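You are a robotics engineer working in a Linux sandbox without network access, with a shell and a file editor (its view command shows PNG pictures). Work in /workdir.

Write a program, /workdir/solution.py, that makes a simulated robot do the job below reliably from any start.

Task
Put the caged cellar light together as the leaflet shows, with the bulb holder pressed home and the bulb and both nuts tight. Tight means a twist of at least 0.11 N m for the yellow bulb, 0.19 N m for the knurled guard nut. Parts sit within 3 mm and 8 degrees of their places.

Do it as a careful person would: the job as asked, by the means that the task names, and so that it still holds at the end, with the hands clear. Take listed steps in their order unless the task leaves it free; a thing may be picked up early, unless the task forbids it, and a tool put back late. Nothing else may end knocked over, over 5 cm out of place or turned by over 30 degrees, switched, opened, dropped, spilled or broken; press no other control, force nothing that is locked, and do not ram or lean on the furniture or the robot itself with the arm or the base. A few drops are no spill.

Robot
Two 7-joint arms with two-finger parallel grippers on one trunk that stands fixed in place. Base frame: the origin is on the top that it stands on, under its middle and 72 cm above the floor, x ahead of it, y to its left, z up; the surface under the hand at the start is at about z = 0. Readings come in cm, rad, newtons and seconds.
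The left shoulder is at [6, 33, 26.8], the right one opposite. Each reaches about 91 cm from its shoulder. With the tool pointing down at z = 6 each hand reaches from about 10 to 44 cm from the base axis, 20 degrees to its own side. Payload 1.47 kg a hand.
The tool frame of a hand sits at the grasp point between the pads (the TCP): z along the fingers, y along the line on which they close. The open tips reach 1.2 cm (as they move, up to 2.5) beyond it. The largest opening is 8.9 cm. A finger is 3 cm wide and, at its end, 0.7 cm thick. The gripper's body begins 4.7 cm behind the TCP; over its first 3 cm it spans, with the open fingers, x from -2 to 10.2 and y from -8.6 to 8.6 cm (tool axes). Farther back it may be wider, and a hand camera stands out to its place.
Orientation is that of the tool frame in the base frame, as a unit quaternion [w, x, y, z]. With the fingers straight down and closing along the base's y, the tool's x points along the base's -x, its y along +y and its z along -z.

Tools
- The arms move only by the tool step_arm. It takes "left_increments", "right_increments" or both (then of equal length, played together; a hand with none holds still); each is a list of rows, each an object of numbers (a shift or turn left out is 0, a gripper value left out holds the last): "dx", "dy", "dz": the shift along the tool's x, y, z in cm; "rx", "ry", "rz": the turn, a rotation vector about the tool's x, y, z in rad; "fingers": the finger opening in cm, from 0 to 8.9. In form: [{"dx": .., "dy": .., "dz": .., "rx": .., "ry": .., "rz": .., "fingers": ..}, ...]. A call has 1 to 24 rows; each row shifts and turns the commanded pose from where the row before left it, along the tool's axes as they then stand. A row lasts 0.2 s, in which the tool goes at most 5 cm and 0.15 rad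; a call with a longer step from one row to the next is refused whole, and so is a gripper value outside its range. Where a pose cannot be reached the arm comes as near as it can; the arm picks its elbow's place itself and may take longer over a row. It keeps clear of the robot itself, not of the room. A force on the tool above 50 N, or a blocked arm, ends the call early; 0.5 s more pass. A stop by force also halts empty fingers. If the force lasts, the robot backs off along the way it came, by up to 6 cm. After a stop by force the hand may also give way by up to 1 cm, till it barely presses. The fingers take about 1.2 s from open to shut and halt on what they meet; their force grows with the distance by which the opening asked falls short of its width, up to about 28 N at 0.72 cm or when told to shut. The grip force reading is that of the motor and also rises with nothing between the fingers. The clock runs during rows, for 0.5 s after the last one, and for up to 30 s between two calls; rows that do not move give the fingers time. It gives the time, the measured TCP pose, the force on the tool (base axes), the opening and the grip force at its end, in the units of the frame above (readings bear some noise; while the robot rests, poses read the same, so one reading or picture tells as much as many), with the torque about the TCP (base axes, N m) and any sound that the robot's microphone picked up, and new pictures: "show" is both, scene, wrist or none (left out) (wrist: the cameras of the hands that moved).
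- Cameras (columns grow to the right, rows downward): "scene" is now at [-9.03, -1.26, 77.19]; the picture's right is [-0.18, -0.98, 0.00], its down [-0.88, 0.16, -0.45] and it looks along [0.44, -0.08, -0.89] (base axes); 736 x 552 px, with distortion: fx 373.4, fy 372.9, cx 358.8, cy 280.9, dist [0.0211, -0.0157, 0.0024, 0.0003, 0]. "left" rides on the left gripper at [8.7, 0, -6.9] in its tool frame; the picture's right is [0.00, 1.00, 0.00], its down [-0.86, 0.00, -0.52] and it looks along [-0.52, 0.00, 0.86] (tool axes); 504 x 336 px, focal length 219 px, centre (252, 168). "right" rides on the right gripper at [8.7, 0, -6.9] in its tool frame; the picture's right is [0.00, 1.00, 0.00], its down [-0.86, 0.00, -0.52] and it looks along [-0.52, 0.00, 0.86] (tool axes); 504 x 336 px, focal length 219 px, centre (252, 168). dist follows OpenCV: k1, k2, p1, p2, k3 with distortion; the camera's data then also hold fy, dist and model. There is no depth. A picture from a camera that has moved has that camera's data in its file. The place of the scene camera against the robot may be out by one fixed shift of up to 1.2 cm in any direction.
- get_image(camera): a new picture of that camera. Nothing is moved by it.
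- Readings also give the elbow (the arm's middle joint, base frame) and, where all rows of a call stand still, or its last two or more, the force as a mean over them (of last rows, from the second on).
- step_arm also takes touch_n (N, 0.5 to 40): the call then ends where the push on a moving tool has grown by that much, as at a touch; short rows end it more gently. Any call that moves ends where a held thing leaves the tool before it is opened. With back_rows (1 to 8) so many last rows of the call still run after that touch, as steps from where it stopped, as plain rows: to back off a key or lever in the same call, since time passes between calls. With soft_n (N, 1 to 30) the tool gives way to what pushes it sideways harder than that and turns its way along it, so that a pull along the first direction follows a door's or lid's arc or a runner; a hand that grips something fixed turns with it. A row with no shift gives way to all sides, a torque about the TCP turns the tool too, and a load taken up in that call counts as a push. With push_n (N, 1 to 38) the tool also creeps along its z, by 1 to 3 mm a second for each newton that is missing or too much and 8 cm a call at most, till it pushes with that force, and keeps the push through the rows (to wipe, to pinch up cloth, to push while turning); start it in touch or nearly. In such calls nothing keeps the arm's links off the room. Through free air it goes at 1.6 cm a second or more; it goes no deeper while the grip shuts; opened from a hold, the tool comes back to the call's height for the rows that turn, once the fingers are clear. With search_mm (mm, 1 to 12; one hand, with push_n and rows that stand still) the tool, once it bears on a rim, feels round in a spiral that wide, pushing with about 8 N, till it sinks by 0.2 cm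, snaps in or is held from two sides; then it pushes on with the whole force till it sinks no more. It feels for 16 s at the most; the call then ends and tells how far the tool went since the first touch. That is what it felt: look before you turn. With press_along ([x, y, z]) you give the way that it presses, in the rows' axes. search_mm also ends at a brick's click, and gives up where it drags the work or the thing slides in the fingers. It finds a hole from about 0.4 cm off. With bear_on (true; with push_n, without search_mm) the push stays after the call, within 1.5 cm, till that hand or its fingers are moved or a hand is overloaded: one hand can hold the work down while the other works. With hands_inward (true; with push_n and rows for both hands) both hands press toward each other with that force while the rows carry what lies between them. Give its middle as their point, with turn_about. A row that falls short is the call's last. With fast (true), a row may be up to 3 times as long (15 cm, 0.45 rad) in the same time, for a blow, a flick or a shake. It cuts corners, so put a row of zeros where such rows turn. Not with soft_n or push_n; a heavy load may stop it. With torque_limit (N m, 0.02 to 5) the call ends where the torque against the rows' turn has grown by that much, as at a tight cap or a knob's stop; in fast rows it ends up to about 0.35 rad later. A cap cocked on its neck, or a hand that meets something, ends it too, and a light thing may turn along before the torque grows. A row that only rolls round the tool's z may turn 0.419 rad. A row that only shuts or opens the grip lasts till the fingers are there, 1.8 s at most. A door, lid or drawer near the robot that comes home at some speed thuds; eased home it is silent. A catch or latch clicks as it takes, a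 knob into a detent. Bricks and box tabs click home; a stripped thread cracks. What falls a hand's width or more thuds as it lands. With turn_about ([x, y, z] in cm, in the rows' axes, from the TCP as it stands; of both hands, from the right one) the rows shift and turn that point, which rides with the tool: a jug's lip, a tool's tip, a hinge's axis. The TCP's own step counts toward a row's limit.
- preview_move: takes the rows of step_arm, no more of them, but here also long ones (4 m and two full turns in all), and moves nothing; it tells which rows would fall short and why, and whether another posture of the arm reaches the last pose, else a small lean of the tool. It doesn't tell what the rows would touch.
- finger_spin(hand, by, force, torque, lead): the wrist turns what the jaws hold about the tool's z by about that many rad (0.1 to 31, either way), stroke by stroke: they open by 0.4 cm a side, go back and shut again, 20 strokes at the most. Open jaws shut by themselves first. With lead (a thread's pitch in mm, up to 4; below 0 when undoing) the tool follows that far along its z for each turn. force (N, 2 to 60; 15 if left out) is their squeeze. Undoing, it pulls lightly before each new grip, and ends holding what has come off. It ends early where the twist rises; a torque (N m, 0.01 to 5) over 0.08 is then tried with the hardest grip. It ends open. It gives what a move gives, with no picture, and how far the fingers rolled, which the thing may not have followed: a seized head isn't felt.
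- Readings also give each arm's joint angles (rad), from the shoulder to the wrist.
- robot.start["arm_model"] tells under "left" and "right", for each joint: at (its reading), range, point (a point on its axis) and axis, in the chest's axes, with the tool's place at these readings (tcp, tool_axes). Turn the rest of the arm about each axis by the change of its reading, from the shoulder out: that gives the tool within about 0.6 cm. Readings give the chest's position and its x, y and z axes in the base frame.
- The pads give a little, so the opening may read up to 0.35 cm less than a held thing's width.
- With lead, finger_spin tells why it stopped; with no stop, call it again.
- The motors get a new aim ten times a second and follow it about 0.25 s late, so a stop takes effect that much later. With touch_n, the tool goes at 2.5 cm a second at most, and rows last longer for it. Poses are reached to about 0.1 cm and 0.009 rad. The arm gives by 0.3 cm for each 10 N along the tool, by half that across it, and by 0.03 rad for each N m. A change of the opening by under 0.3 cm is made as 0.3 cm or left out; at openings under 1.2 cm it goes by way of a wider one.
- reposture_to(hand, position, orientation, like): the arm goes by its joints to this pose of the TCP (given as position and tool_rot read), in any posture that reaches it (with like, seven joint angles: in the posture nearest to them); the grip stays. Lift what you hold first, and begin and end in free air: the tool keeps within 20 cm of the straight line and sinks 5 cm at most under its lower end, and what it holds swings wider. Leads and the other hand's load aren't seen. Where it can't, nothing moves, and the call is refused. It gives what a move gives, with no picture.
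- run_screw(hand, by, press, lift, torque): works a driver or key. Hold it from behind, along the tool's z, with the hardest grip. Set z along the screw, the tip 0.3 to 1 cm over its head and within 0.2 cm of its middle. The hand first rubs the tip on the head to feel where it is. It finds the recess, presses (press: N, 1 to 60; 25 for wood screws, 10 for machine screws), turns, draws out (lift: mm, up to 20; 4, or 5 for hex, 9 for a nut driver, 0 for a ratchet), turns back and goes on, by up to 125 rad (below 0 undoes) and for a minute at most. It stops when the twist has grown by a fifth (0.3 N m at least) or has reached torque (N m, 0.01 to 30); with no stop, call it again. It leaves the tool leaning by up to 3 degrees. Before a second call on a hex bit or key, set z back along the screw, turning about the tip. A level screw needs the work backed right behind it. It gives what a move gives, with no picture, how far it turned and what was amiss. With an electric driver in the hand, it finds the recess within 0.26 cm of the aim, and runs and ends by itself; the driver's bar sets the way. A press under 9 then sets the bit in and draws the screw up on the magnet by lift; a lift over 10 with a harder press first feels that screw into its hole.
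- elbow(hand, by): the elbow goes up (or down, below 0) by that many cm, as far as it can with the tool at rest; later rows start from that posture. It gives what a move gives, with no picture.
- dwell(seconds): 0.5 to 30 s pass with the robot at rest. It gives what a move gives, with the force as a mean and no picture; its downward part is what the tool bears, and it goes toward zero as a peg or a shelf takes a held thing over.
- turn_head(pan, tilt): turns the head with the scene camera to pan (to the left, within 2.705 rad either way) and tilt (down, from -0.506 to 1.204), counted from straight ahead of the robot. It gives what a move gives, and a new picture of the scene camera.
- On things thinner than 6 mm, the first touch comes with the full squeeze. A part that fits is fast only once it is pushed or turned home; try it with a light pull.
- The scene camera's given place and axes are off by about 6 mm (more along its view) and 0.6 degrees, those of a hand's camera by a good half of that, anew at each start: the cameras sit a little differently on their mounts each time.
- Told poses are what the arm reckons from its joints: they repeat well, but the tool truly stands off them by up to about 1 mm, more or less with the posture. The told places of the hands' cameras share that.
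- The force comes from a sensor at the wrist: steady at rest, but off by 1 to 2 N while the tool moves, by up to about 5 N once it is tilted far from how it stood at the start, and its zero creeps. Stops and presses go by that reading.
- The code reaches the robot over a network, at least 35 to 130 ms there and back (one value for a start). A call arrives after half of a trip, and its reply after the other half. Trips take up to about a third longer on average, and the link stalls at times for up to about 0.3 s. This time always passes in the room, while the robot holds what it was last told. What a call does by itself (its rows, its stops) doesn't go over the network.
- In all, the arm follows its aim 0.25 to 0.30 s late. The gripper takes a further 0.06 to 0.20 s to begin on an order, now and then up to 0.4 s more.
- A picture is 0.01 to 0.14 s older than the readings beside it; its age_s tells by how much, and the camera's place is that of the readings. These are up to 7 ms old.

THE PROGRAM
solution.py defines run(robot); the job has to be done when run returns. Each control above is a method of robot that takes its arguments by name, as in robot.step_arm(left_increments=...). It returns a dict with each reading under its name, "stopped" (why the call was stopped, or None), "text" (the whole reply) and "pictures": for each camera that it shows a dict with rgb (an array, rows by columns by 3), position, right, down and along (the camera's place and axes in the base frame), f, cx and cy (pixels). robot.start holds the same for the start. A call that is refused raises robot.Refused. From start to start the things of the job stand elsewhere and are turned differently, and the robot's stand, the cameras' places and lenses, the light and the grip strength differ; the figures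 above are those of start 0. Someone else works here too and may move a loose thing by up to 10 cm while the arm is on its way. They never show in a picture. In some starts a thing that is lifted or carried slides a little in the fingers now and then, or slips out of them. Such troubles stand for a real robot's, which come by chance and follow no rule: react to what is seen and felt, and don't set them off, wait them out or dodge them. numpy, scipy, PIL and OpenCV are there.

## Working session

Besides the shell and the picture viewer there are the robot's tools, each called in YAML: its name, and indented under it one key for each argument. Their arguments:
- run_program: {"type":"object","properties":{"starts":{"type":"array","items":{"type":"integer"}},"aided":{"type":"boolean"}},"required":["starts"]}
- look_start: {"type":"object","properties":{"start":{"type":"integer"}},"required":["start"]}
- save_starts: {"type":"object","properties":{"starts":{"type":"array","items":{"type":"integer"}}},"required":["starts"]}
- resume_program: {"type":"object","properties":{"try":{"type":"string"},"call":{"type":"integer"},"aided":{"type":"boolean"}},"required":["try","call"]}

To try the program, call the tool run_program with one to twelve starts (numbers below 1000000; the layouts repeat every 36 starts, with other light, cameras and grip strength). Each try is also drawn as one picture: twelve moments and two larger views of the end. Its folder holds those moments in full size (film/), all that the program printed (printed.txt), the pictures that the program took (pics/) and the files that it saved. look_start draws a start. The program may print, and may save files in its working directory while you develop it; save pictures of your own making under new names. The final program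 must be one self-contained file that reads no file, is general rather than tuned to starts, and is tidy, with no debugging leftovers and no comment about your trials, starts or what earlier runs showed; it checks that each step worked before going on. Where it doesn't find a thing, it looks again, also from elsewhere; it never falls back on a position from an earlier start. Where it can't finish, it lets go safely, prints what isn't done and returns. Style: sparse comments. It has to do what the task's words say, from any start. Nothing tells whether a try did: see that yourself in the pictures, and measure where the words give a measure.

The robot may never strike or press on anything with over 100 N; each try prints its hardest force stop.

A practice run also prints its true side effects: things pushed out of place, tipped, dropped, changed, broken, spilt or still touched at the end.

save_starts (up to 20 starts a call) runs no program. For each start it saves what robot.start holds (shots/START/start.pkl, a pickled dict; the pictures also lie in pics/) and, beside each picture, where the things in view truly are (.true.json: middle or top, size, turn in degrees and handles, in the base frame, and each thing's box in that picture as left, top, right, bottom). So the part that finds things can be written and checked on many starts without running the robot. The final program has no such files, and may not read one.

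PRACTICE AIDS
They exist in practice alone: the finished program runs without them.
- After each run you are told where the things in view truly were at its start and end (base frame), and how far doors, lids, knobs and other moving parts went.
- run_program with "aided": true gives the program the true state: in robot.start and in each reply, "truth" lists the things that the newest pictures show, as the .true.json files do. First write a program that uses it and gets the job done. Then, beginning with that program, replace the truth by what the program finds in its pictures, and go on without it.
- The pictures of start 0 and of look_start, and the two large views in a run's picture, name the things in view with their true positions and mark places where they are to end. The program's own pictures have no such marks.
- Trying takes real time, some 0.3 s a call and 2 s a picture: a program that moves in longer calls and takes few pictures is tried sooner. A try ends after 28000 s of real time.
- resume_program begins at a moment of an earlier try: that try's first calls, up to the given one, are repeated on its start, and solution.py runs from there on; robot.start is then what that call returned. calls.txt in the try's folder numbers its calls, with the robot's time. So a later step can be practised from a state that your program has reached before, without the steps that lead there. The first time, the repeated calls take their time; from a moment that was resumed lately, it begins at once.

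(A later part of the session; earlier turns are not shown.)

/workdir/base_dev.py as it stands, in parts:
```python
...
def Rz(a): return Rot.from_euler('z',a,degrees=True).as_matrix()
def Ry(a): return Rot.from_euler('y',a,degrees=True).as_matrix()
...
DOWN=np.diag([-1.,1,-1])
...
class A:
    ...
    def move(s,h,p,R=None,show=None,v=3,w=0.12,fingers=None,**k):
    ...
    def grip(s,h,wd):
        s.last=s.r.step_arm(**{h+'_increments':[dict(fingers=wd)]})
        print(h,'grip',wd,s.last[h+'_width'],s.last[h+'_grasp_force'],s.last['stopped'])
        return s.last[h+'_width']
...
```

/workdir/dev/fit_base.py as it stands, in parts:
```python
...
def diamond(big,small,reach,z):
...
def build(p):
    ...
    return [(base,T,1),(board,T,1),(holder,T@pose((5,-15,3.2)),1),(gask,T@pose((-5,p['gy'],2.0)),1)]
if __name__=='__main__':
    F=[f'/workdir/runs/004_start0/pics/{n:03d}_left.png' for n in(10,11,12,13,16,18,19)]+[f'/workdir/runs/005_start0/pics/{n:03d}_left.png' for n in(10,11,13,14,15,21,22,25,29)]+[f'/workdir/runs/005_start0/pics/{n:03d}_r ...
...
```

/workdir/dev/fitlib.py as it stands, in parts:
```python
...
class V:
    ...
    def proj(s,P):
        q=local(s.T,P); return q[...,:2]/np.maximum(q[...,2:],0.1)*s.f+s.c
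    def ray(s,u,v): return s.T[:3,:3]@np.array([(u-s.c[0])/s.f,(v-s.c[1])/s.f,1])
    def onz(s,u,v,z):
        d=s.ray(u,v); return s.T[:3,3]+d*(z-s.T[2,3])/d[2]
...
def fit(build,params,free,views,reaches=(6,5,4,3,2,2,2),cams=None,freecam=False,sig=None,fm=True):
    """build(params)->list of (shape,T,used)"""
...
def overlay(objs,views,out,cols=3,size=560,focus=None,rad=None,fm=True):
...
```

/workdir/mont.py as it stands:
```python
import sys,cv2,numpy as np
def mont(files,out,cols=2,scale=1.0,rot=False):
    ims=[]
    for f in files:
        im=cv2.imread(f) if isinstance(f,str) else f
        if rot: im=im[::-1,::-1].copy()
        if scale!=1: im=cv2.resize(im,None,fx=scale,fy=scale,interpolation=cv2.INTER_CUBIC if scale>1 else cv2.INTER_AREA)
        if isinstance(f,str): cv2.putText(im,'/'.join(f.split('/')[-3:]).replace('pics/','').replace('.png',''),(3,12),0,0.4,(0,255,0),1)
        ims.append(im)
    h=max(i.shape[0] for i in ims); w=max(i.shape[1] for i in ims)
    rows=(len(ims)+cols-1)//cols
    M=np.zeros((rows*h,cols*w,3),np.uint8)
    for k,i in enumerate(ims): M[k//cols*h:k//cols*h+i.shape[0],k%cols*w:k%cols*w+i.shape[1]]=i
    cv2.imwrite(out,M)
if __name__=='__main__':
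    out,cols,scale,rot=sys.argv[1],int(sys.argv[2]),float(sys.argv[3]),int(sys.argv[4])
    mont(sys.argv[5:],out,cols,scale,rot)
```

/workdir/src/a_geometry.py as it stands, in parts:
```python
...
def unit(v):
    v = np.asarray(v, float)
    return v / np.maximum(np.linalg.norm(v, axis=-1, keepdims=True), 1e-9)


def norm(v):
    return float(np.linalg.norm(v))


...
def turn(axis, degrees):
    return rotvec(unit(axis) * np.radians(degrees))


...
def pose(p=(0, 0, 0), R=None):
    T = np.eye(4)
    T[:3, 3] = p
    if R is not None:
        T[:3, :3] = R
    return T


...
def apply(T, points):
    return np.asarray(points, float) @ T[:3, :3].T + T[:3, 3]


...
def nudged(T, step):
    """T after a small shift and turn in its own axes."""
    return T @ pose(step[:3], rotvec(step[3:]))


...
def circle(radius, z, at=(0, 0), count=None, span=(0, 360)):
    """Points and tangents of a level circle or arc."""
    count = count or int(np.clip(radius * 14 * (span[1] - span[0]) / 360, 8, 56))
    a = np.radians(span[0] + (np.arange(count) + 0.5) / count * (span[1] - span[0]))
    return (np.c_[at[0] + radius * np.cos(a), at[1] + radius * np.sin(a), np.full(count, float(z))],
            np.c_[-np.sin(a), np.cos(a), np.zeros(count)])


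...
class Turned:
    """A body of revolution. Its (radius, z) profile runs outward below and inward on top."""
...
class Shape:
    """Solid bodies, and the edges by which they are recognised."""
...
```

View /tmp/m1.png

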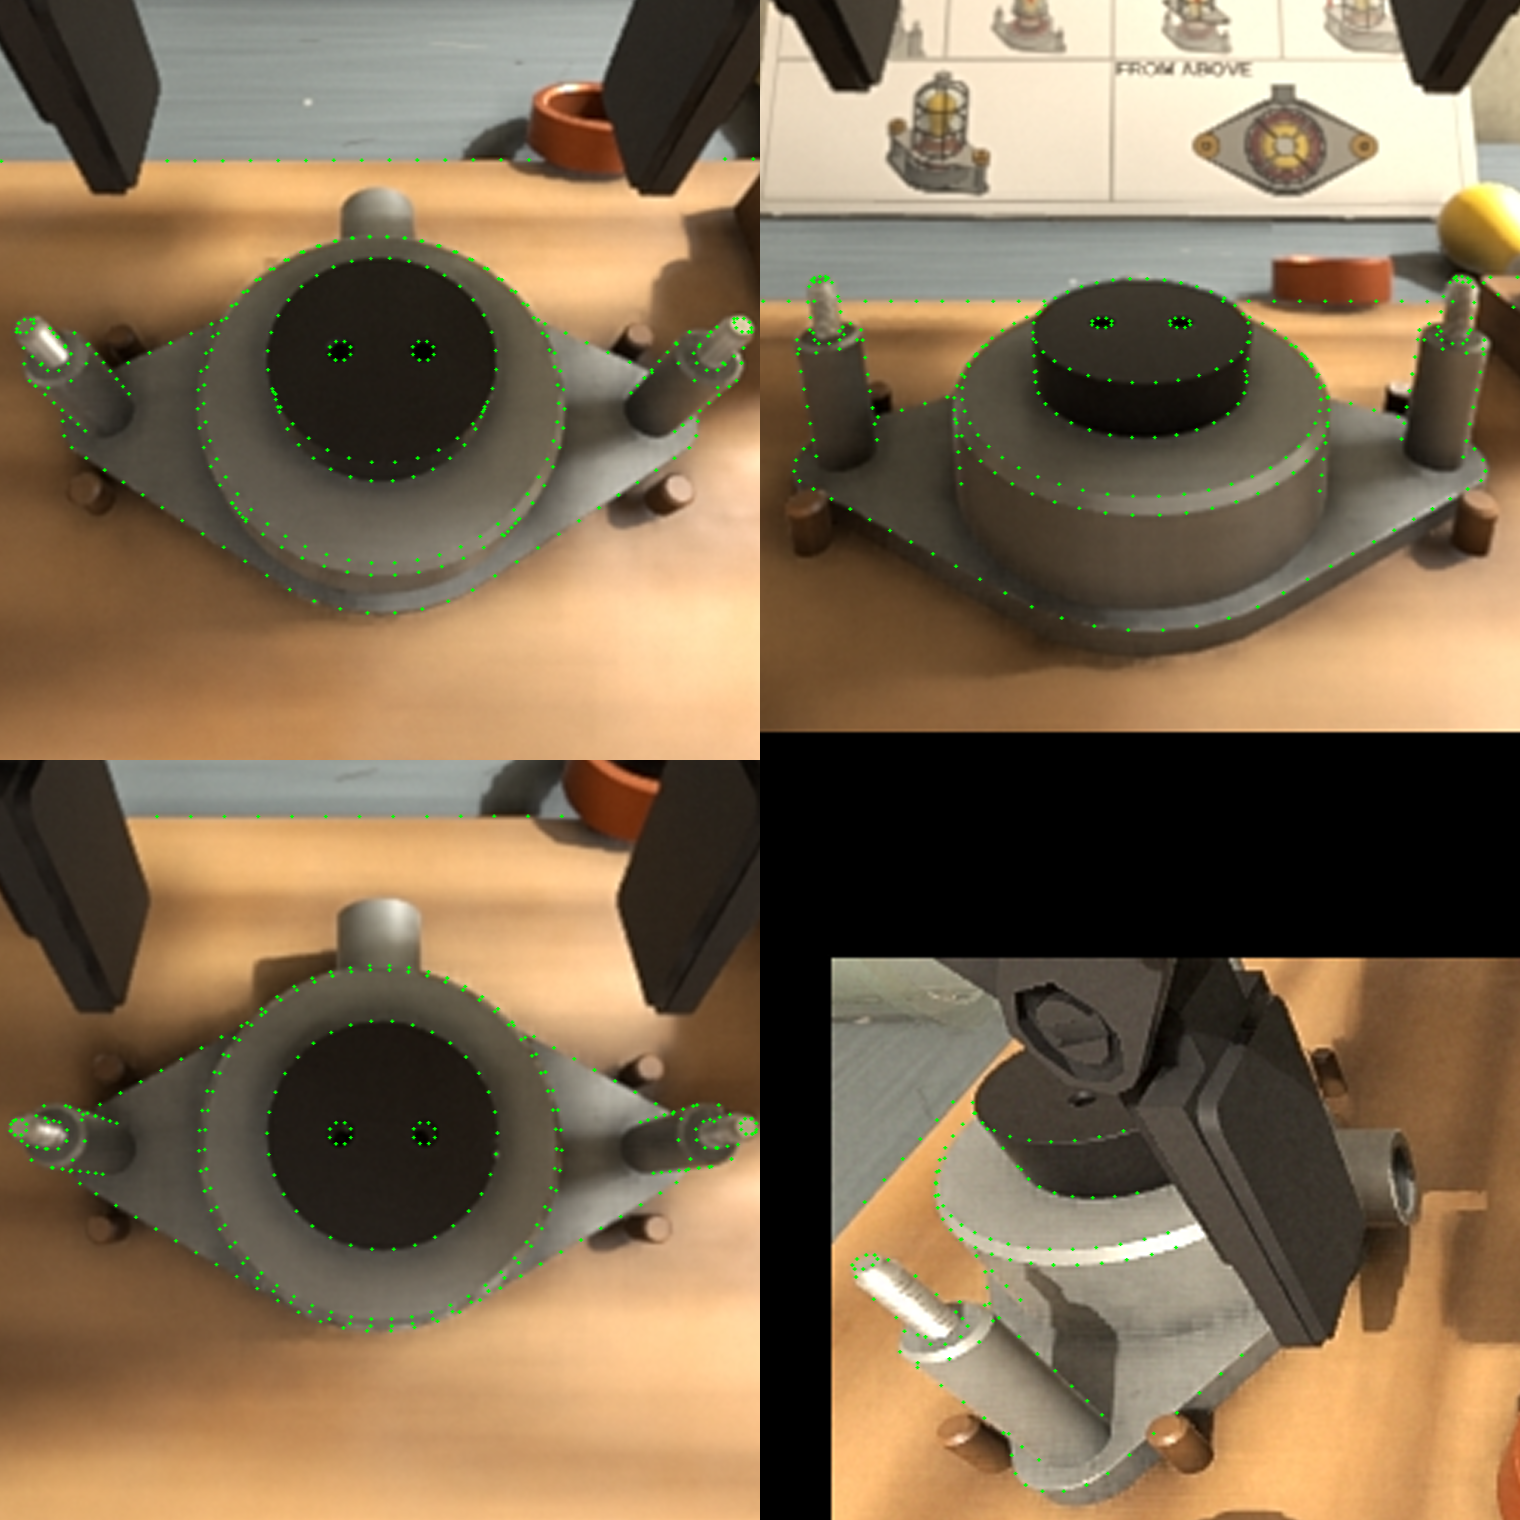

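```bash
cd /workdir/dev; cat > fit_parts.py <<'E'
from fitlib import *
import pickle
from fit_base import diamond,hull
_,cams=pickle.load(open('/tmp/base.pkl','rb'))
def L(r,*ns): return [V(f'/workdir/runs/{r}_start0/pics/{n:03d}_left.png') for n in ns]
def Rr(r,*ns): return [V(f'/workdir/runs/{r}_start0/pics/{n:03d}_right.png') for n in ns]
def TT(p,h): return pose((p['x'],p['y'],p['z']),turn(Z,np.degrees(p['az']))@turn(Y,np.degrees(p['ti'])))@pose((0,0,-h/2))
PS=['x','y','z','az','ti']
outs=[]
def go(build,p,views,free,name,reach=(8,6,5,4),pick=(0,1),ps=PS):
    p,_=fit(build,p,ps,views,reach,cams)
    p,_=fit(build,p,ps+free,views,(4,3,3,2,2,2),cams)
    overlay(build(p),[views[i] for i in pick],f'/tmp/{name}.png',2,380); outs.append(cv2.imread(f'/tmp/{name}.png'))
def bulb(p):
    pr=[(0,0),(p['r0'],0),(p['rc'],p['z0']),(p['rc'],2.3),(p['r1'],2.6),(p['r2'],3.2),(p['r3'],3.9),(p['r4'],4.6),(p['r5'],5.3)]
    pr+=[(p['R']*np.cos(a),p['zc']+p['Rz']*np.sin(a)) for a in np.radians(np.arange(0,89,12))]+[(0,p['zc']+p['Rz'])]
    return [(Shape([Turned(pr,spacing=3)],[circle(p['rc']+.03,p['zg'],count=20)]),TT(p,8.3),1)]
go(bulb,dict(x=45.3,y=-32.8,z=1.7,az=0.,ti=1.45,r0=.6,rc=1.28,z0=.5,r1=1.32,r2=1.4,r3=1.6,r4=1.85,r5=2.0,R=2.1,zc=6.2,Rz=2.1,zg=2.2),Rr('005',37,35,33,34)+L('004',10,12,13),['r0','z0','rc','r1','r2','r3','r4','r5','R','Rz','zg'],'bulb')
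def collar(p): return [(Shape([Turned([(p['ri'],0),(p['ro'],0),(p['ro'],p['h']),(p['ri'],p['h'])],spacing=3)]),TT(p,1.6),1)]
go(collar,dict(x=42.5,y=-24,z=1.6,az=0.,ti=0.37,ri=1.85,ro=2.35,h=1.6),Rr('005',38,35,37)+L('004',10,13),['ri','ro','h'],'collar')
def nut(p): return [(Shape([Turned([(p['ri'],0),(p['rb'],0),(p['rb'],p['zb']),(p['ro'],p['zb']),(p['ro'],1.5),(p['ri'],1.5)],spacing=3)]),TT(p,1.5),1)]
go(nut,dict(x=19.9,y=-22.3,z=1.2,az=3.14,ti=1.57,ri=.3,rb=.7,zb=.5,ro=1.2),Rr('005',41,42)+L('005',14),['rb','zb','ro'],'nut',(4,3,3),(0,2))
def globe(p):
    pr=[(0,0),(p['rf'],0),(p['rf'],p['zf']),(p['r'],p['zf'])]+[(p['r']-p['a']+p['a']*np.cos(a),p['H']-p['b']+p['b']*np.sin(a)) for a in np.radians(np.arange(0,91,15))]+[(0,p['H'])]
    return [(Shape([Turned(pr,spacing=0.6)],clear=True),TT(p,11.2),1)]
go(globe,dict(x=12.1,y=-1.1,z=3.1,az=3.14,ti=1.62,rf=3.5,zf=.6,r=3.0,a=2.8,b=2.8,H=11.2),L('005',25,26,29,22)+L('004',18,19)+Rr('005',41),['rf','zf','r','a','b'],'globe')
def guard(p):
    dm=diamond(p['Rb'],p['rb'],p['ys'],p['t'])
    cs=dm+[circle(p['ri'],p['t'],count=30)]+[circle(p['rh'],p['t'],(0,s*p['ys']),8) for s in(1,-1)]
    knob=Turned([(0,p['zk']),(p['rk'],p['zk']),(p['rk'],13),(0,13)],spacing=3)
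    return [(Shape([knob],cs),pose((p['x'],p['y'],1.2),turn(Z,np.degrees(p['az']))),1)]
go(guard,dict(x=41.1,y=7.7,az=np.radians(-54),Rb=4.1,rb=1.1,ys=7.2,t=.3,ri=3.15,rh=.4,zk=11.6,rk=1.1),L('005',21,22,18,19)+L('004',16,18),['Rb','rb','ys','t','ri','rh','zk','rk'],'guard',ps=['x','y','az'])
mont.mont(outs,'/tmp/m1.png',2)
E
time python3 fit_parts.py
```

```text
n 388 median 0.717 found 0.97 {'x': 45.277, 'y': -32.807, 'z': 1.736, 'az': 0.021, 'ti': 1.409}
n 334 median 0.47 found 0.95 {'x': 45.336, 'y': -32.795, 'z': 1.747, 'az': 0.026, 'ti': 1.426, 'r0': 0.516, 'z0': 0.379, 'rc': 1.277, 'r1': 1.351, 'r2': 1.306, 'r3': 1.557, 'r4': 1.606, 'r5': 2.041, 'R': 2.071, 'Rz': 2.063, 'zg': 2.081}
n 427 median 0.492 found 1.0 {'x': 42.45, 'y': -23.992, 'z': 1.514, 'az': -0.035, 'ti': 0.357}
n 430 median 0.345 found 0.99 {'x': 42.481, 'y': -24.004, 'z': 1.63, 'az': -0.023, 'ti': 0.358, 'ri': 1.83, 'ro': 2.351, 'h': 1.468}
n 142 median 0.468 found 1.0 {'x': 19.868, 'y': -22.311, 'z': 1.133, 'az': 3.216, 'ti': 1.529}
n 145 median 0.438 found 0.99 {'x': 19.873, 'y': -22.304, 'z': 1.141, 'az': 3.222, 'ti': 1.535, 'rb': 0.736, 'zb': 0.492, 'ro': 1.192}
n 1006 median 0.673 found 0.88 {'x': 12.186, 'y': -1.195, 'z': 3.174, 'az': 3.088, 'ti': 1.628}
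n 1002 median 0.516 found 0.81 {'x': 12.179, 'y': -1.176, 'z': 3.192, 'az': 3.085, 'ti': 1.624, 'rf': 3.508, 'zf': 0.61, 'r': 3.009, 'a': 3.142, 'b': 2.63}
n 834 median 0.458 found 0.99 {'x': 41.102, 'y': 7.628, 'az': -0.949}
n 826 median 0.367 found 0.99 {'x': 41.061, 'y': 7.642, 'az': -0.948, 'Rb': 4.095, 'rb': 1.112, 'ys': 7.169, 't': 0.413, 'ri': 3.11, 'rh': 0.373, 'zk': 11.375, 'rk': 1.099}
real	0m2.657s
user	0m3.022s
sys	0m0.172s
```

View /tmp/m1.png

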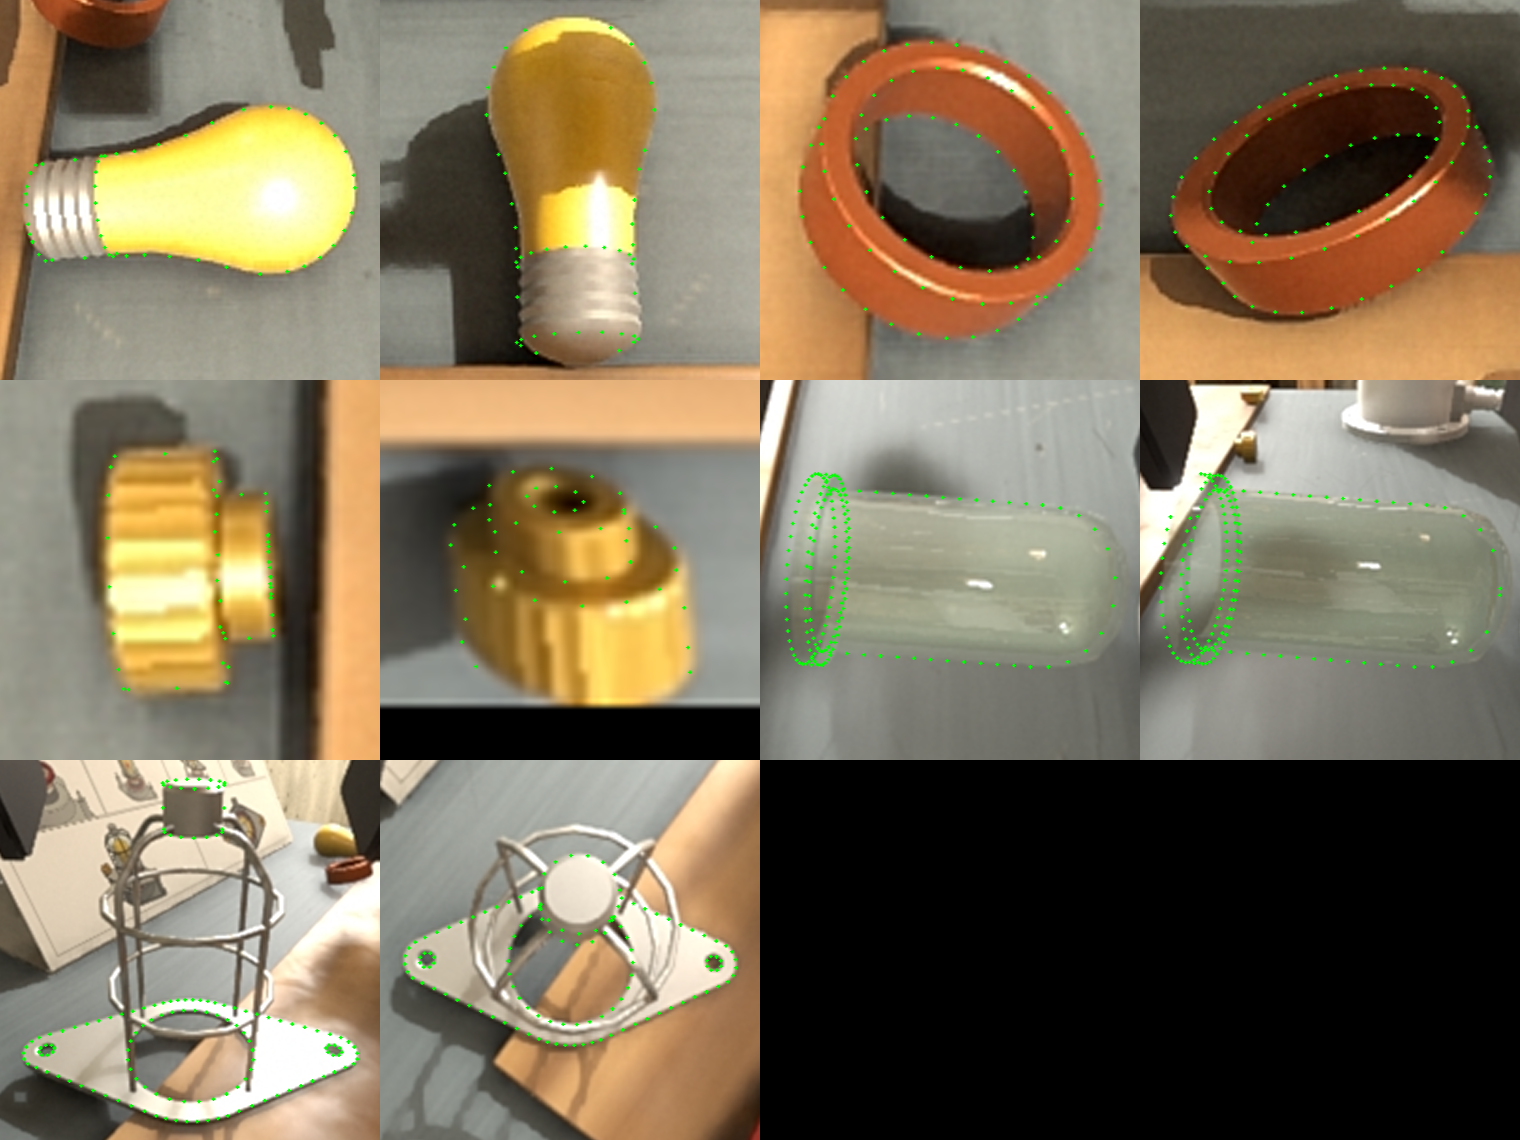

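```bash
cd /workdir
cat > src/c_kinematics.py <<'E'
from a_geometry import *  # build: drop


class Linkage:
    """Kinematics of one arm, for many postures at once."""

    def __init__(self, model, chest):
        self.rest, self.range = np.array(model['at']), np.array(model['range'])
        self.points, self.axes = apply(chest, model['point']), unit(np.array(model['axis']) @ chest[:3, :3].T)
        u, _, v = np.linalg.svd(np.array(model['tool_axes']).T)
        self.tool = chest @ pose(model['tcp'], u @ v)
        self.cross = np.array([np.cross(np.eye(3), a) for a in self.axes])

    def chain(self, q):
        """Joint points, joint axes and tool poses for postures q."""
        a = (np.atleast_2d(q) - self.rest)[..., None, None]
        turns = np.eye(3) + np.sin(a) * self.cross + (1 - np.cos(a)) * (self.cross @ self.cross)
        points, axes = np.empty((2, len(a), 7, 3))
        R, p = turns[:, 0], self.points[0]
        points[:, 0], axes[:, 0] = p, self.axes[0]
        for k in range(1, 7):
            p = p + R @ (self.points[k] - self.points[k - 1])
            points[:, k], axes[:, k] = p, R @ self.axes[k]
            R = R @ turns[:, k]
        T = np.tile(np.eye(4), (len(a), 1, 1))
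        T[:, :3, :3], T[:, :3, 3] = R @ self.tool[:3, :3], p + R @ (self.tool[:3, 3] - self.points[6])
        return points, axes, T

    def solve(self, goals, seeds, rounds=30, margin=0.06):
        """Postures near the seeds that reach the goal poses, and which of them do."""
        q = np.array(np.atleast_2d(seeds), float)
        goals = np.broadcast_to(goals, (len(q), 4, 4))
        low, high = self.range[:, 0] + margin, self.range[:, 1] - margin
        done, live = np.zeros(len(q), bool), np.arange(len(q))
        for _ in range(rounds):
            points, axes, T = self.chain(q[live])
            miss = np.c_[(goals[live, :3, 3] - T[:, :3, 3]) / 30,
                         Rotation.from_matrix(goals[live, :3, :3] @ T[:, :3, :3].transpose(0, 2, 1)).as_rotvec()]
            size = np.linalg.norm(miss, axis=1)
            far = size > 5e-4
            done[live[~far]] = True
            live, miss, size = live[far], miss[far], size[far]
            if not len(live):
                break
            J = np.concatenate([np.cross(axes, T[:, None, :3, 3] - points) / 30, axes], 2)[far]
            free = np.clip(np.minimum(q[live] - low, high - q[live]) / 0.4, 0.03, 1)[..., None]
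            A = J.transpose(0, 2, 1) @ (J * free) + (1e-4 + 0.02 * size ** 2)[:, None, None] * np.eye(6)
            step = (J * free @ np.linalg.solve(A, miss[..., None]))[..., 0]
            step *= np.minimum(1, 0.7 / np.abs(step).max(1, keepdims=True))
            q[live] = np.clip(q[live] + step, low, high)
        return q, done
E
cat > dev/mk.sh <<'E'
#!/bin/bash
# usage: mk.sh experiment.py  -> solution.py
cd /workdir; cat src/a_geometry.py <(grep -v 'build: drop' src/c_kinematics.py) base_dev.py $1 > solution.py
E
chmod +x dev/mk.sh
cat >> base_dev.py <<'E'
class B(A):
    def __init__(s,robot,model=None):
        super().__init__(robot)
        st=robot.start
        m=st.get('arm_model') or pickle.load(open('/workdir/shots/0/start.pkl','rb'))['arm_model']
        s.K={h:Linkage(m[h],pose(st['chest position'])) for h in('left','right')}
    def ik(s,h,T,cur=0.3):
        K=s.K[h]; q0=np.array(s.last[h+'_joint angles']); rng=np.random.default_rng(0)
        seeds=np.r_[[q0],q0+rng.normal(0,0.5,(60,7)),rng.uniform(*K.range.T,(200,7))]
        q,ok=K.solve(T,np.clip(seeds,*K.range.T)); q=q[ok]; P=K.chain(q)[0]
        m=np.minimum(q-K.range[:,0],K.range[:,1]-q)
        c=cur*np.abs(q-q0).sum(1)-P[:,3,2]/8+(np.maximum(0.6-m,0)**2).sum(1)*8+np.abs(q[:,2])*.3
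        return q[c.argmin()]
    def rep(s,h,p,R,q=None,cur=0.3):
        T=pose(p,R)
        if q is None: q=s.ik(h,T,cur)
        x,y,z,w=Rot.from_matrix(R).as_quat(); t0=s.last['t']
        try: s.last=s.r.reposture_to(hand=h,position=[float(v) for v in p],orientation=[w,x,y,z],like=[float(v) for v in q])
        except s.r.Refused as e: print('refused',e); return
        s.cmd[h]=(np.array(p,float),R); qq=np.array(s.last[h+'_joint angles'])
        print('rep',h,np.round(p,1),'err',np.round(s.pose(h)[0]-p,2),'q',np.round(q,2),'dq',np.round(qq-q,2),'fk',np.round(s.K[h].chain(qq)[2][0,:3,3]-s.pose(h)[0],2),'dt',round(s.last['t']-t0,1),s.last['stopped'])
    def extra(s):
        return [l for l in s.last['text'].split('\n') if not l.startswith(('left_','right_','chest','head','t:'))]
E
cat > dev/e1.py <<'E'
def run(robot):
    a=B(robot)
    a.rep('left',[35,10,28],DOWN); print(a.extra())
    a.move('left',[35,10,28.01]);a.move('left',[35,10,28.0]); a.move('left',[35,10,20]); a.move('left',[35,10,28.0])
    a.rep('left',[35,10,28],Rz(90)@DOWN)
    a.rep('left',[35,10,28],Rz(180)@DOWN)
    a.move('left',[35,10,20]); a.move('left',[35,10,28.0])
    a.rep('left',[35,10,28],Rz(0)@DOWN)
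    a.rep('right',[38,-22,24],Rz(90)@Ry(-50)@DOWN)
    for k,(yaw,w) in enumerate([(90,8.87),(180,8.87),(180,4),(135,0)]):
        a.rep('left',[38,2,20],Rz(yaw)@DOWN); a.grip('left',w)
        a.last=robot.get_image(camera='right')
        print(a.last.keys())
        a.last=robot.step_arm(left_increments=[{}],show='wrist')
    a.grip('left',8.9)
    a.rep('left',[35,20,28],DOWN)
    r=robot.preview_move(right_increments=[dict(dx=0,dy=0,dz=5),dict(dz=70)]); print(r)
    a.rep('right',[40,-35,30],DOWN)
    for y in(-30,-20):
        a.rep('left',[26,5+(y+30)*1.5,22],Rz(-130+(y+30)*-1)@Ry(-35)@DOWN)
        a.last=robot.step_arm(left_increments=[{}],show='wrist')
    a.rep('left',[35,20,28],DOWN)
    a.rep('right',[22,-14,20],Rz(140)@Ry(-35)@DOWN)
    a.last=robot.step_arm(right_increments=[{}],show='wrist')
    a.rep('right',[42,-37,20],DOWN)
    a.last=robot.step_arm(right_increments=[{}],show='wrist')
    a.move('right',[43,-37,10],DOWN,show='wrist')
E
dev/mk.sh dev/e1.py
```

```text
(no output)
```

run_program:
  starts: [21]

```text
start 21: the program ran to its end; ended at 66 s after 41 calls; force stops 0; side effects: none; picture: runs/006_start21/film.png
truly, at the start (base frame, cm): copper collar middle [43.6, -23.5, 0.8], turned 114.0 degrees; globe gasket middle [26.2, 13.8, 2.3], turned -90.0 degrees; glass globe middle [16.4, -1.9, 5.6], turned 15.0 degrees; wire guard middle [36.0, 9.0, 7.7], turned -90.0 degrees; porcelain bulb holder middle [36.2, -26.0, 4.2], turned -90.0 degrees; yellow bulb middle [43.1, -37.7, 1.7], turned 40.0 degrees; knurled guard nut middle [22.6, -42.7, 0.8], turned -17.0 degrees; knurled guard nut middle [37.4, -40.5, 2.0], turned 155.0 degrees; light base middle [31.8, -11.0, 3.9], turned -90.0 degrees; light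 parts board middle [31.2, -11.0, 1.6], turned -90.0 degrees; cellar light leaflet middle [59.5, -6.8, 13.3], turned -90.0 degrees
truly, at the end (base frame, cm): copper collar middle [43.6, -23.5, 0.8], turned 114.0 degrees; globe gasket middle [26.2, 13.8, 2.3], turned -90.0 degrees; glass globe middle [16.4, -1.9, 5.6], turned 15.0 degrees; wire guard middle [36.0, 9.0, 7.7], turned -90.0 degrees; porcelain bulb holder middle [36.2, -26.0, 4.2], turned -90.0 degrees; yellow bulb middle [43.1, -37.7, 1.7], turned 40.0 degrees; knurled guard nut middle [22.6, -42.7, 0.8], turned -17.0 degrees; knurled guard nut middle [37.4, -40.5, 2.0], turned 155.0 degrees; projector lamp middle [34.8, 31.3, 4.6], turned -90.0 degrees; barrel holder middle [44.0, 31.3, 4.0], turned -90.0 degrees; light parts board middle [31.2, -11.0, 1.6], turned -90.0 degrees; knurled hood nut middle [26.5, 30.0, 1.8], turned -90.0 degrees; light base middle [31.8, -11.0, 3.9], turned -90.0 degrees; projector parts board middle [36.0, 35.8, 1.4], turned -90.0 degrees; knurled hood nut middle [26.5, 35.6, 1.8], turned -90.0 degrees; slide carrier middle [37.0, 39.3, 3.3], turned 0.0 degrees
  0.03] dt 2.7 None
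left grip 8.87 8.88 0.1 None
dict_keys(['stopped', 'text', 'taken', 'pictures'])
rep left [38  2 20] err [ 0.01  0.01 -0.03] q [ 0.69 -0.05  0.08  2.18  0.    1.01  0.77] dq [-0.06 -0.    0.06  0.    0.    0.   -0.  ] fk [-0.04  0.    0.01] dt 2.6 None
left grip 8.87 8.88 0.1 None
dict_keys(['stopped', 'text', 'taken', 'pictures'])
rep left [38  2 20] err [ 0.01  0.01 -0.03] q [ 0.63 -0.05  0.14  2.18  0.01  1.01  0.76] dq [ 0. -0. -0.  0.  0.  0. -0.] fk [-0.04  0.    0.01] dt 1.0 None
left grip 4 4.0 0.1 None
dict_keys(['stopped', 'text', 'taken', 'pictures'])
rep left [38  2 20] err [-0.01 -0.02 -0.04] q [ 0.64 -0.05  0.13  2.18  0.01  1.01 -0.02] dq [-0.  0.  0.  0. -0.  0. -0.] fk [-0.01  0.06 -0.06] dt 1.7 None
left grip 0 0.0 22.0 None
dict_keys(['stopped', 'text', 'taken', 'pictures'])
left grip 8.9 8.88 0.1 None
rep left [35 20 28] err [ 0.02 -0.04 -0.01] q [ 0.72 -0.57 -0.24  2.39 -0.13  1.31 -2.59] dq [ 0. -0.  0.  0. -0. -0.  0.] fk [-0.03 -0.01  0.04] dt 3.7 None
{'stopped': None, 'text': 'right hand would fall short: row 2 (row 2: the arm is stretched; short by 0.9 cm and 0.0 rad; no clear posture reaches the last pose from here)', 'right hand would fall short': 'row 2 (row 2: the arm is stretched; short by 0.9 cm and 0.0 rad; no clear posture reaches the last pose from here)', 'pictures': {}}
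rep right [ 40 -35  30] err [0.01 0.   0.  ] q [-1.05 -0.7   0.73  2.26  0.45  1.45  2.64] dq [ 0.02  0.01 -0.01  0.   -0.01 -0.01  0.01] fk [-0.01  0.03 -0.02] dt 2.8 None
rep left [26.  5. 22.] err [-0.01  0.03  0.01] q [ 0.55 -0.4   0.04  2.53  0.68  1.18  1.13] dq [-0.03 -0.    0.03 -0.    0.    0.01 -0.01] fk [-0.03  0.01  0.04] dt 5.0 None
rep left [26. 20. 22.] err [0.03 0.03 0.05] q [ 0.13 -0.5  -0.    2.57  0.44  1.52  0.71] dq [-0.01 -0.01  0.    0.    0.01  0.   -0.  ] fk [-0.04 -0.01 -0.01] dt 1.3 None
rep left [35 20 28] err [-0.04  0.02  0.03] q [ 0.72 -0.57 -0.24  2.39 -0.13  1.31 -2.59] dq [ 0.01 -0.   -0.01  0.   -0.    0.    0.  ] fk [-0.03  0.   -0.04] dt 4.5 None
rep right [ 22 -14  20] err [-0.05  0.   -0.01] q [ 0.16 -0.59  0.19  2.69  0.62  1.44  0.79] dq [ 0.  0. -0.  0. -0.  0.  0.] fk [-0.01 -0.01  0.  ] dt 2.9 None
rep right [ 42 -37  20] err [0.03 0.01 0.03] q [-1.16 -0.58  0.94  2.43  0.51  1.14  2.6 ] dq [ 0.03  0.02 -0.02 -0.   -0.03 -0.01  0.02] fk [0.04 0.03 0.03] dt 2.9 None
right [ 43. -37.  10.] err [0.04 0.05 0.02] [0.  0.2 0.1] None F [0.0, 0.0, 0.4] q [-1.34 -0.3   1.25  2.55  0.43  0.74  2.71]
```

```bash
cd /workdir; head -14 runs/006_start21/printed.txt | cut -c1-220; ls runs/006_start21/pics/*.png | xargs -n1 basename | tr '\n' ' '; python3 mont.py /tmp/m1.png 3 1 1 $(ls runs/006_start21/pics/*right.png | sed -n 2,8p) $(ls runs/006_start21/pics/*left.png | tail -2)
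```

```text
rep left [35 10 28] err [ 0.04  0.02 -0.01] q [ 0.67 -0.36  0.    2.25  0.    1.25 -2.47] dq [-0.01  0.    0.   -0.    0.    0.   -0.  ] fk [-0.02  0.02 -0.01] dt 1.6 None
[]
left [35.   10.   28.01] err [ 0.04  0.02 -0.02] [ 0.1  0.1 -0.1] None F [0.0, -0.3, 0.1] q [ 0.66 -0.36  0.01  2.25  0.    1.25 -2.48]
left [35. 10. 28.] err [ 0.04  0.02 -0.01] [ 0.1  0.1 -0.1] None F [0.2, -0.2, 0.0] q [ 0.66 -0.36  0.01  2.25  0.    1.25 -2.48]
left [35. 10. 20.] err [ 0.04 -0.01  0.  ] [ 0.1  0.1 -0.1] None F [-0.1, -0.3, 0.0] q [ 0.66 -0.3   0.01  2.43  0.    1.01 -2.48]
left [35. 10. 28.] err [-0.01  0.02  0.03] [ 0.   0.  -0.1] None F [-0.1, -0.1, -0.4] q [ 0.66 -0.37  0.    2.26  0.    1.25 -2.48]
rep left [35 10 28] err [ 0.   -0.02  0.  ] q [ 0.69 -0.36 -0.02  2.25 -0.01  1.25 -0.89] dq [-0.02  0.    0.01 -0.    0.    0.   -0.  ] fk [-0.    0.01 -0.02] dt 2.6 None
rep left [35 10 28] err [-0.02  0.   -0.05] q [ 0.66 -0.36  0.01  2.25  0.    1.25  0.67] dq [-0.05 -0.    0.04  0.    0.02 -0.   -0.01] fk [0.04 0.03 0.01] dt 2.6 None
left [35. 10. 20.] err [ 0.02 -0.02  0.  ] [0.  0.2 0.1] None F [0.0, -0.2, 0.2] q [ 0.6  -0.3   0.07  2.43  0.03  1.01  0.65]
left [35. 10. 28.] err [-0.01 -0.01 -0.02] [-0.1  0.1  0. ] None F [0.2, -0.5, -0.2] q [ 0.63 -0.37  0.04  2.26  0.02  1.25  0.66]
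rep left [35 10 28] err [ 0.02 -0.02 -0.03] q [ 0.65 -0.36  0.02  2.25  0.01  1.25 -2.48] dq [ 0.03 -0.   -0.03  0.   -0.01 -0.    0.01] fk [-0.05  0.01  0.01] dt 4.4 None
rep right [ 38 -22  24] err [-0.02  0.06  0.02] q [-0.43 -0.41  0.21  2.56  0.93  1.4   0.94] dq [-0.02 -0.01  0.02 -0.    0.01  0.01 -0.  ] fk [0.02 0.   0.06] dt 2.5 None
rep left [38  2 20] err [ 0.01  0.03 -0.03] q [ 0.77 -0.05  0.    2.18  0.    1.01 -0.8 ] dq [-0.08 -0.    0.08  0.    0.   -0.    0.  ] fk [-0.03 -0.02  0.03] dt 2.7 None
left grip 8.87 8.88 0.1 None
000_left.png 000_right.png 000_scene.png 018_right.png 019_left.png 023_right.png 024_left.png 027_right.png 028_left.png 032_right.png 033_left.png 041_left.png 043_left.png 047_right.png 050_right.png 051_right.png 
```

View /tmp/m1.png

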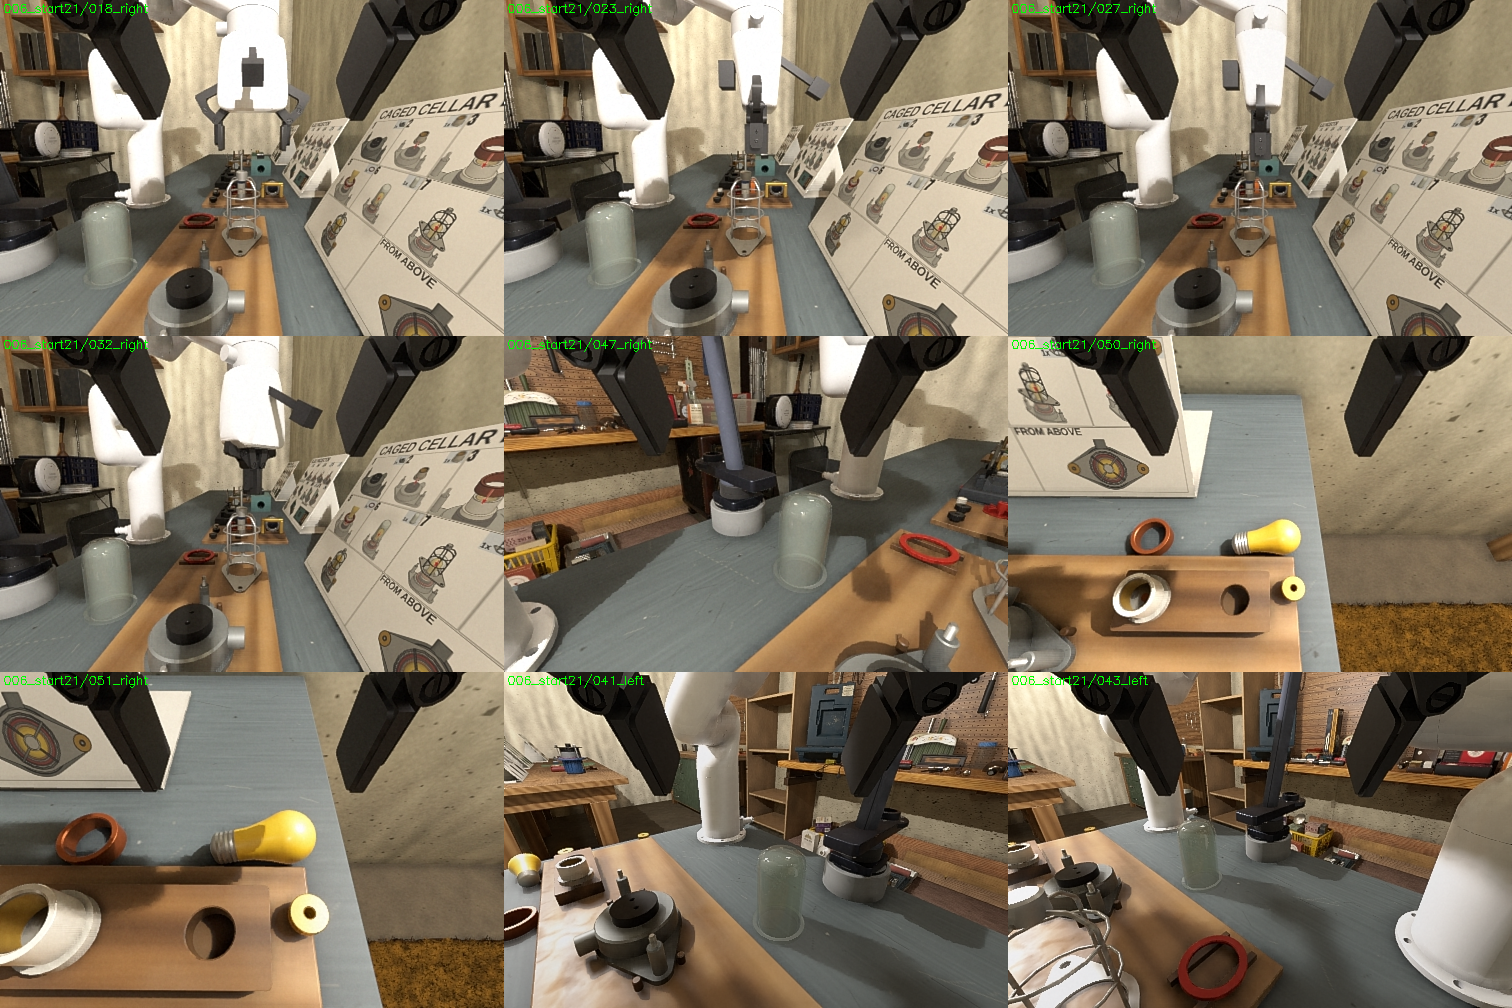

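```bash
cd /workdir/dev; cat > rect.py <<'E'
from fitlib import *
def rect(v,o,u,w,ur,wr,k=22):
    us=np.arange(ur[0],ur[1],1/k); ws=np.arange(wr[1],wr[0],-1/k)
    P=np.array(o)+us[None,:,None]*np.array(u)+ws[:,None,None]*np.array(w)
    uv=v.proj(P).astype(np.float32); im=cv2.remap(v.bgr,uv[...,0],uv[...,1],cv2.INTER_CUBIC)
    im=(255*(im/255.)**0.7).astype(np.uint8)
    for a in range(int(ur[0]),int(ur[1])+1):
        if a%2==0:
            x=int((a-ur[0])*k); im[::3,min(x,im.shape[1]-1)]=(0,0,255); cv2.putText(im,str(a),(x,10),0,0.35,(255,0,0),1)
    for a in range(int(wr[0]),int(wr[1])+1):
        if a%2==0:
            y=int((wr[1]-a)*k); im[min(y,im.shape[0]-1),::3]=(0,0,255); cv2.putText(im,str(a),(0,y),0,0.35,(255,0,0),1)
    return im
if __name__=='__main__':
    D='/workdir/runs/006_start21/pics/'
    ims=[rect(V(D+'018_right.png'),(38,2,20),X,Z,(-11,11),(-4,20)),rect(V(D+'023_right.png'),(38,2,20),X,Z,(-9,13),(-4,20)),
     rect(V('/workdir/runs/005_start0/pics/026_left.png'),(0,0,0),X,Z,(-8,14),(-2,22)),rect(V(D+'041_left.png'),(0,0,0),X,Z,(-12,10),(-2,22))]
    mont.mont(ims,'/tmp/m1.png',4)
E
python3 rect.py
```

```text
(no output)
```

View /tmp/m1.png

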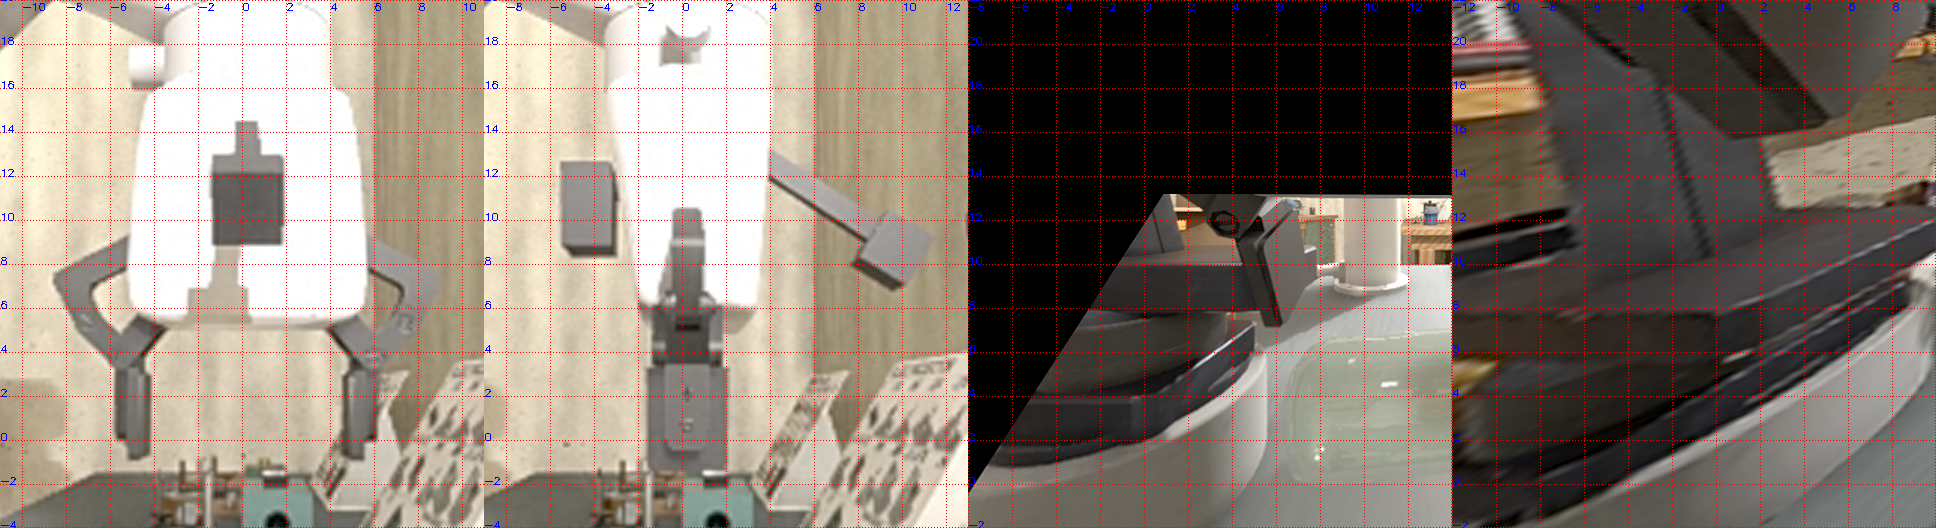

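```bash
cd /workdir/dev; cat > tri.py <<'E'
from fitlib import *
import pickle
_,cams=pickle.load(open('/tmp/base.pkl','rb'))
def W(f):
    v=V('/workdir/runs/'+f+'.png'); v.T=nudged(v.told,cams.get(v.key,np.zeros(6))); return v
def tri(*obs):
    A=np.zeros((3,3));b=np.zeros(3)
    for v,(u,w) in obs:
        d=unit(v.ray(503-u,335-w)); M=np.eye(3)-np.outer(d,d); A+=M; b+=M@v.T[:3,3]
    return np.linalg.solve(A,b).round(1)
a,b,c=[W(f'004_start0/pics/{n:03d}_left') for n in(1,4,6)]
print('TL',tri((a,(174,114)),(b,(71,381-336)),(c,(534-504,441-336))),'TR',tri((a,(492,115)),(b,(447,382-336)),(c,(864-504,442-336))))
print('BL',tri((a,(177,327)),(b,(81,637-336)),(c,(547-504,660-336))),'BR',tri((a,(474,331)),(b,(428,641-336)),(c,(850-504,664-336))))
a,b=[W(f'005_start0/pics/{n:03d}_left') for n in(25,29)]
print('plate',tri((a,(389/1.2,(932-806)/1.2)),(b,((1601-1210)/1.2,(971-806)/1.2))),tri((a,(420/1.2,(992-806)/1.2)),(b,((1620-1210)/1.2,(987-806)/1.2))))
s=V('/workdir/shots/0/pics/000_scene.png')
for n,u,v,z in[('plate',323,368,10),('plate',353,366,10),('tableFR',478,122,0),('tableNR',594,397,0),('tableN',100,500,0),('leaf2',178,217,0),('leaf2top',129,82,26.5),('leaf2',0,238,0),('board2',143,334,1),('board2',221,325,1),('board2',220,228,1),('armR',505,365,0),('black',125,285,2),('black',120,335,2)]: print(n,s.onz(u,v,z).round(1))
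E
python3 tri.py; cd ..
```

```text
TL [68.8  5.7 26.5] TR [ 69.6 -37.4  26.2]
BL [53.8  6.1  0.5] BR [ 53.4 -36.    0.4]
plate [ 7.5 -2.  10.6] [6.3 1.5 9.9]
plate [ 8.   2.1 10. ]
plate [ 7.4 -3.2 10. ]
tableFR [ 74.3 -52.1   0. ]
tableNR [ -4.9 -49.9   0. ]
tableN [-5.8 45.   0. ]
leaf2 [55.  33.6  0. ]
leaf2top [69.8 32.8 26.5]
leaf2 [56.3 76.3  0. ]
board2 [24.3 39.3  1. ]
board2 [23.4 23.   1. ]
board2 [48.9 22.8  1. ]
armR [  4.4 -34.7   0. ]
black [36.3 43.7  2. ]
black [24.5 43.5  2. ]
```

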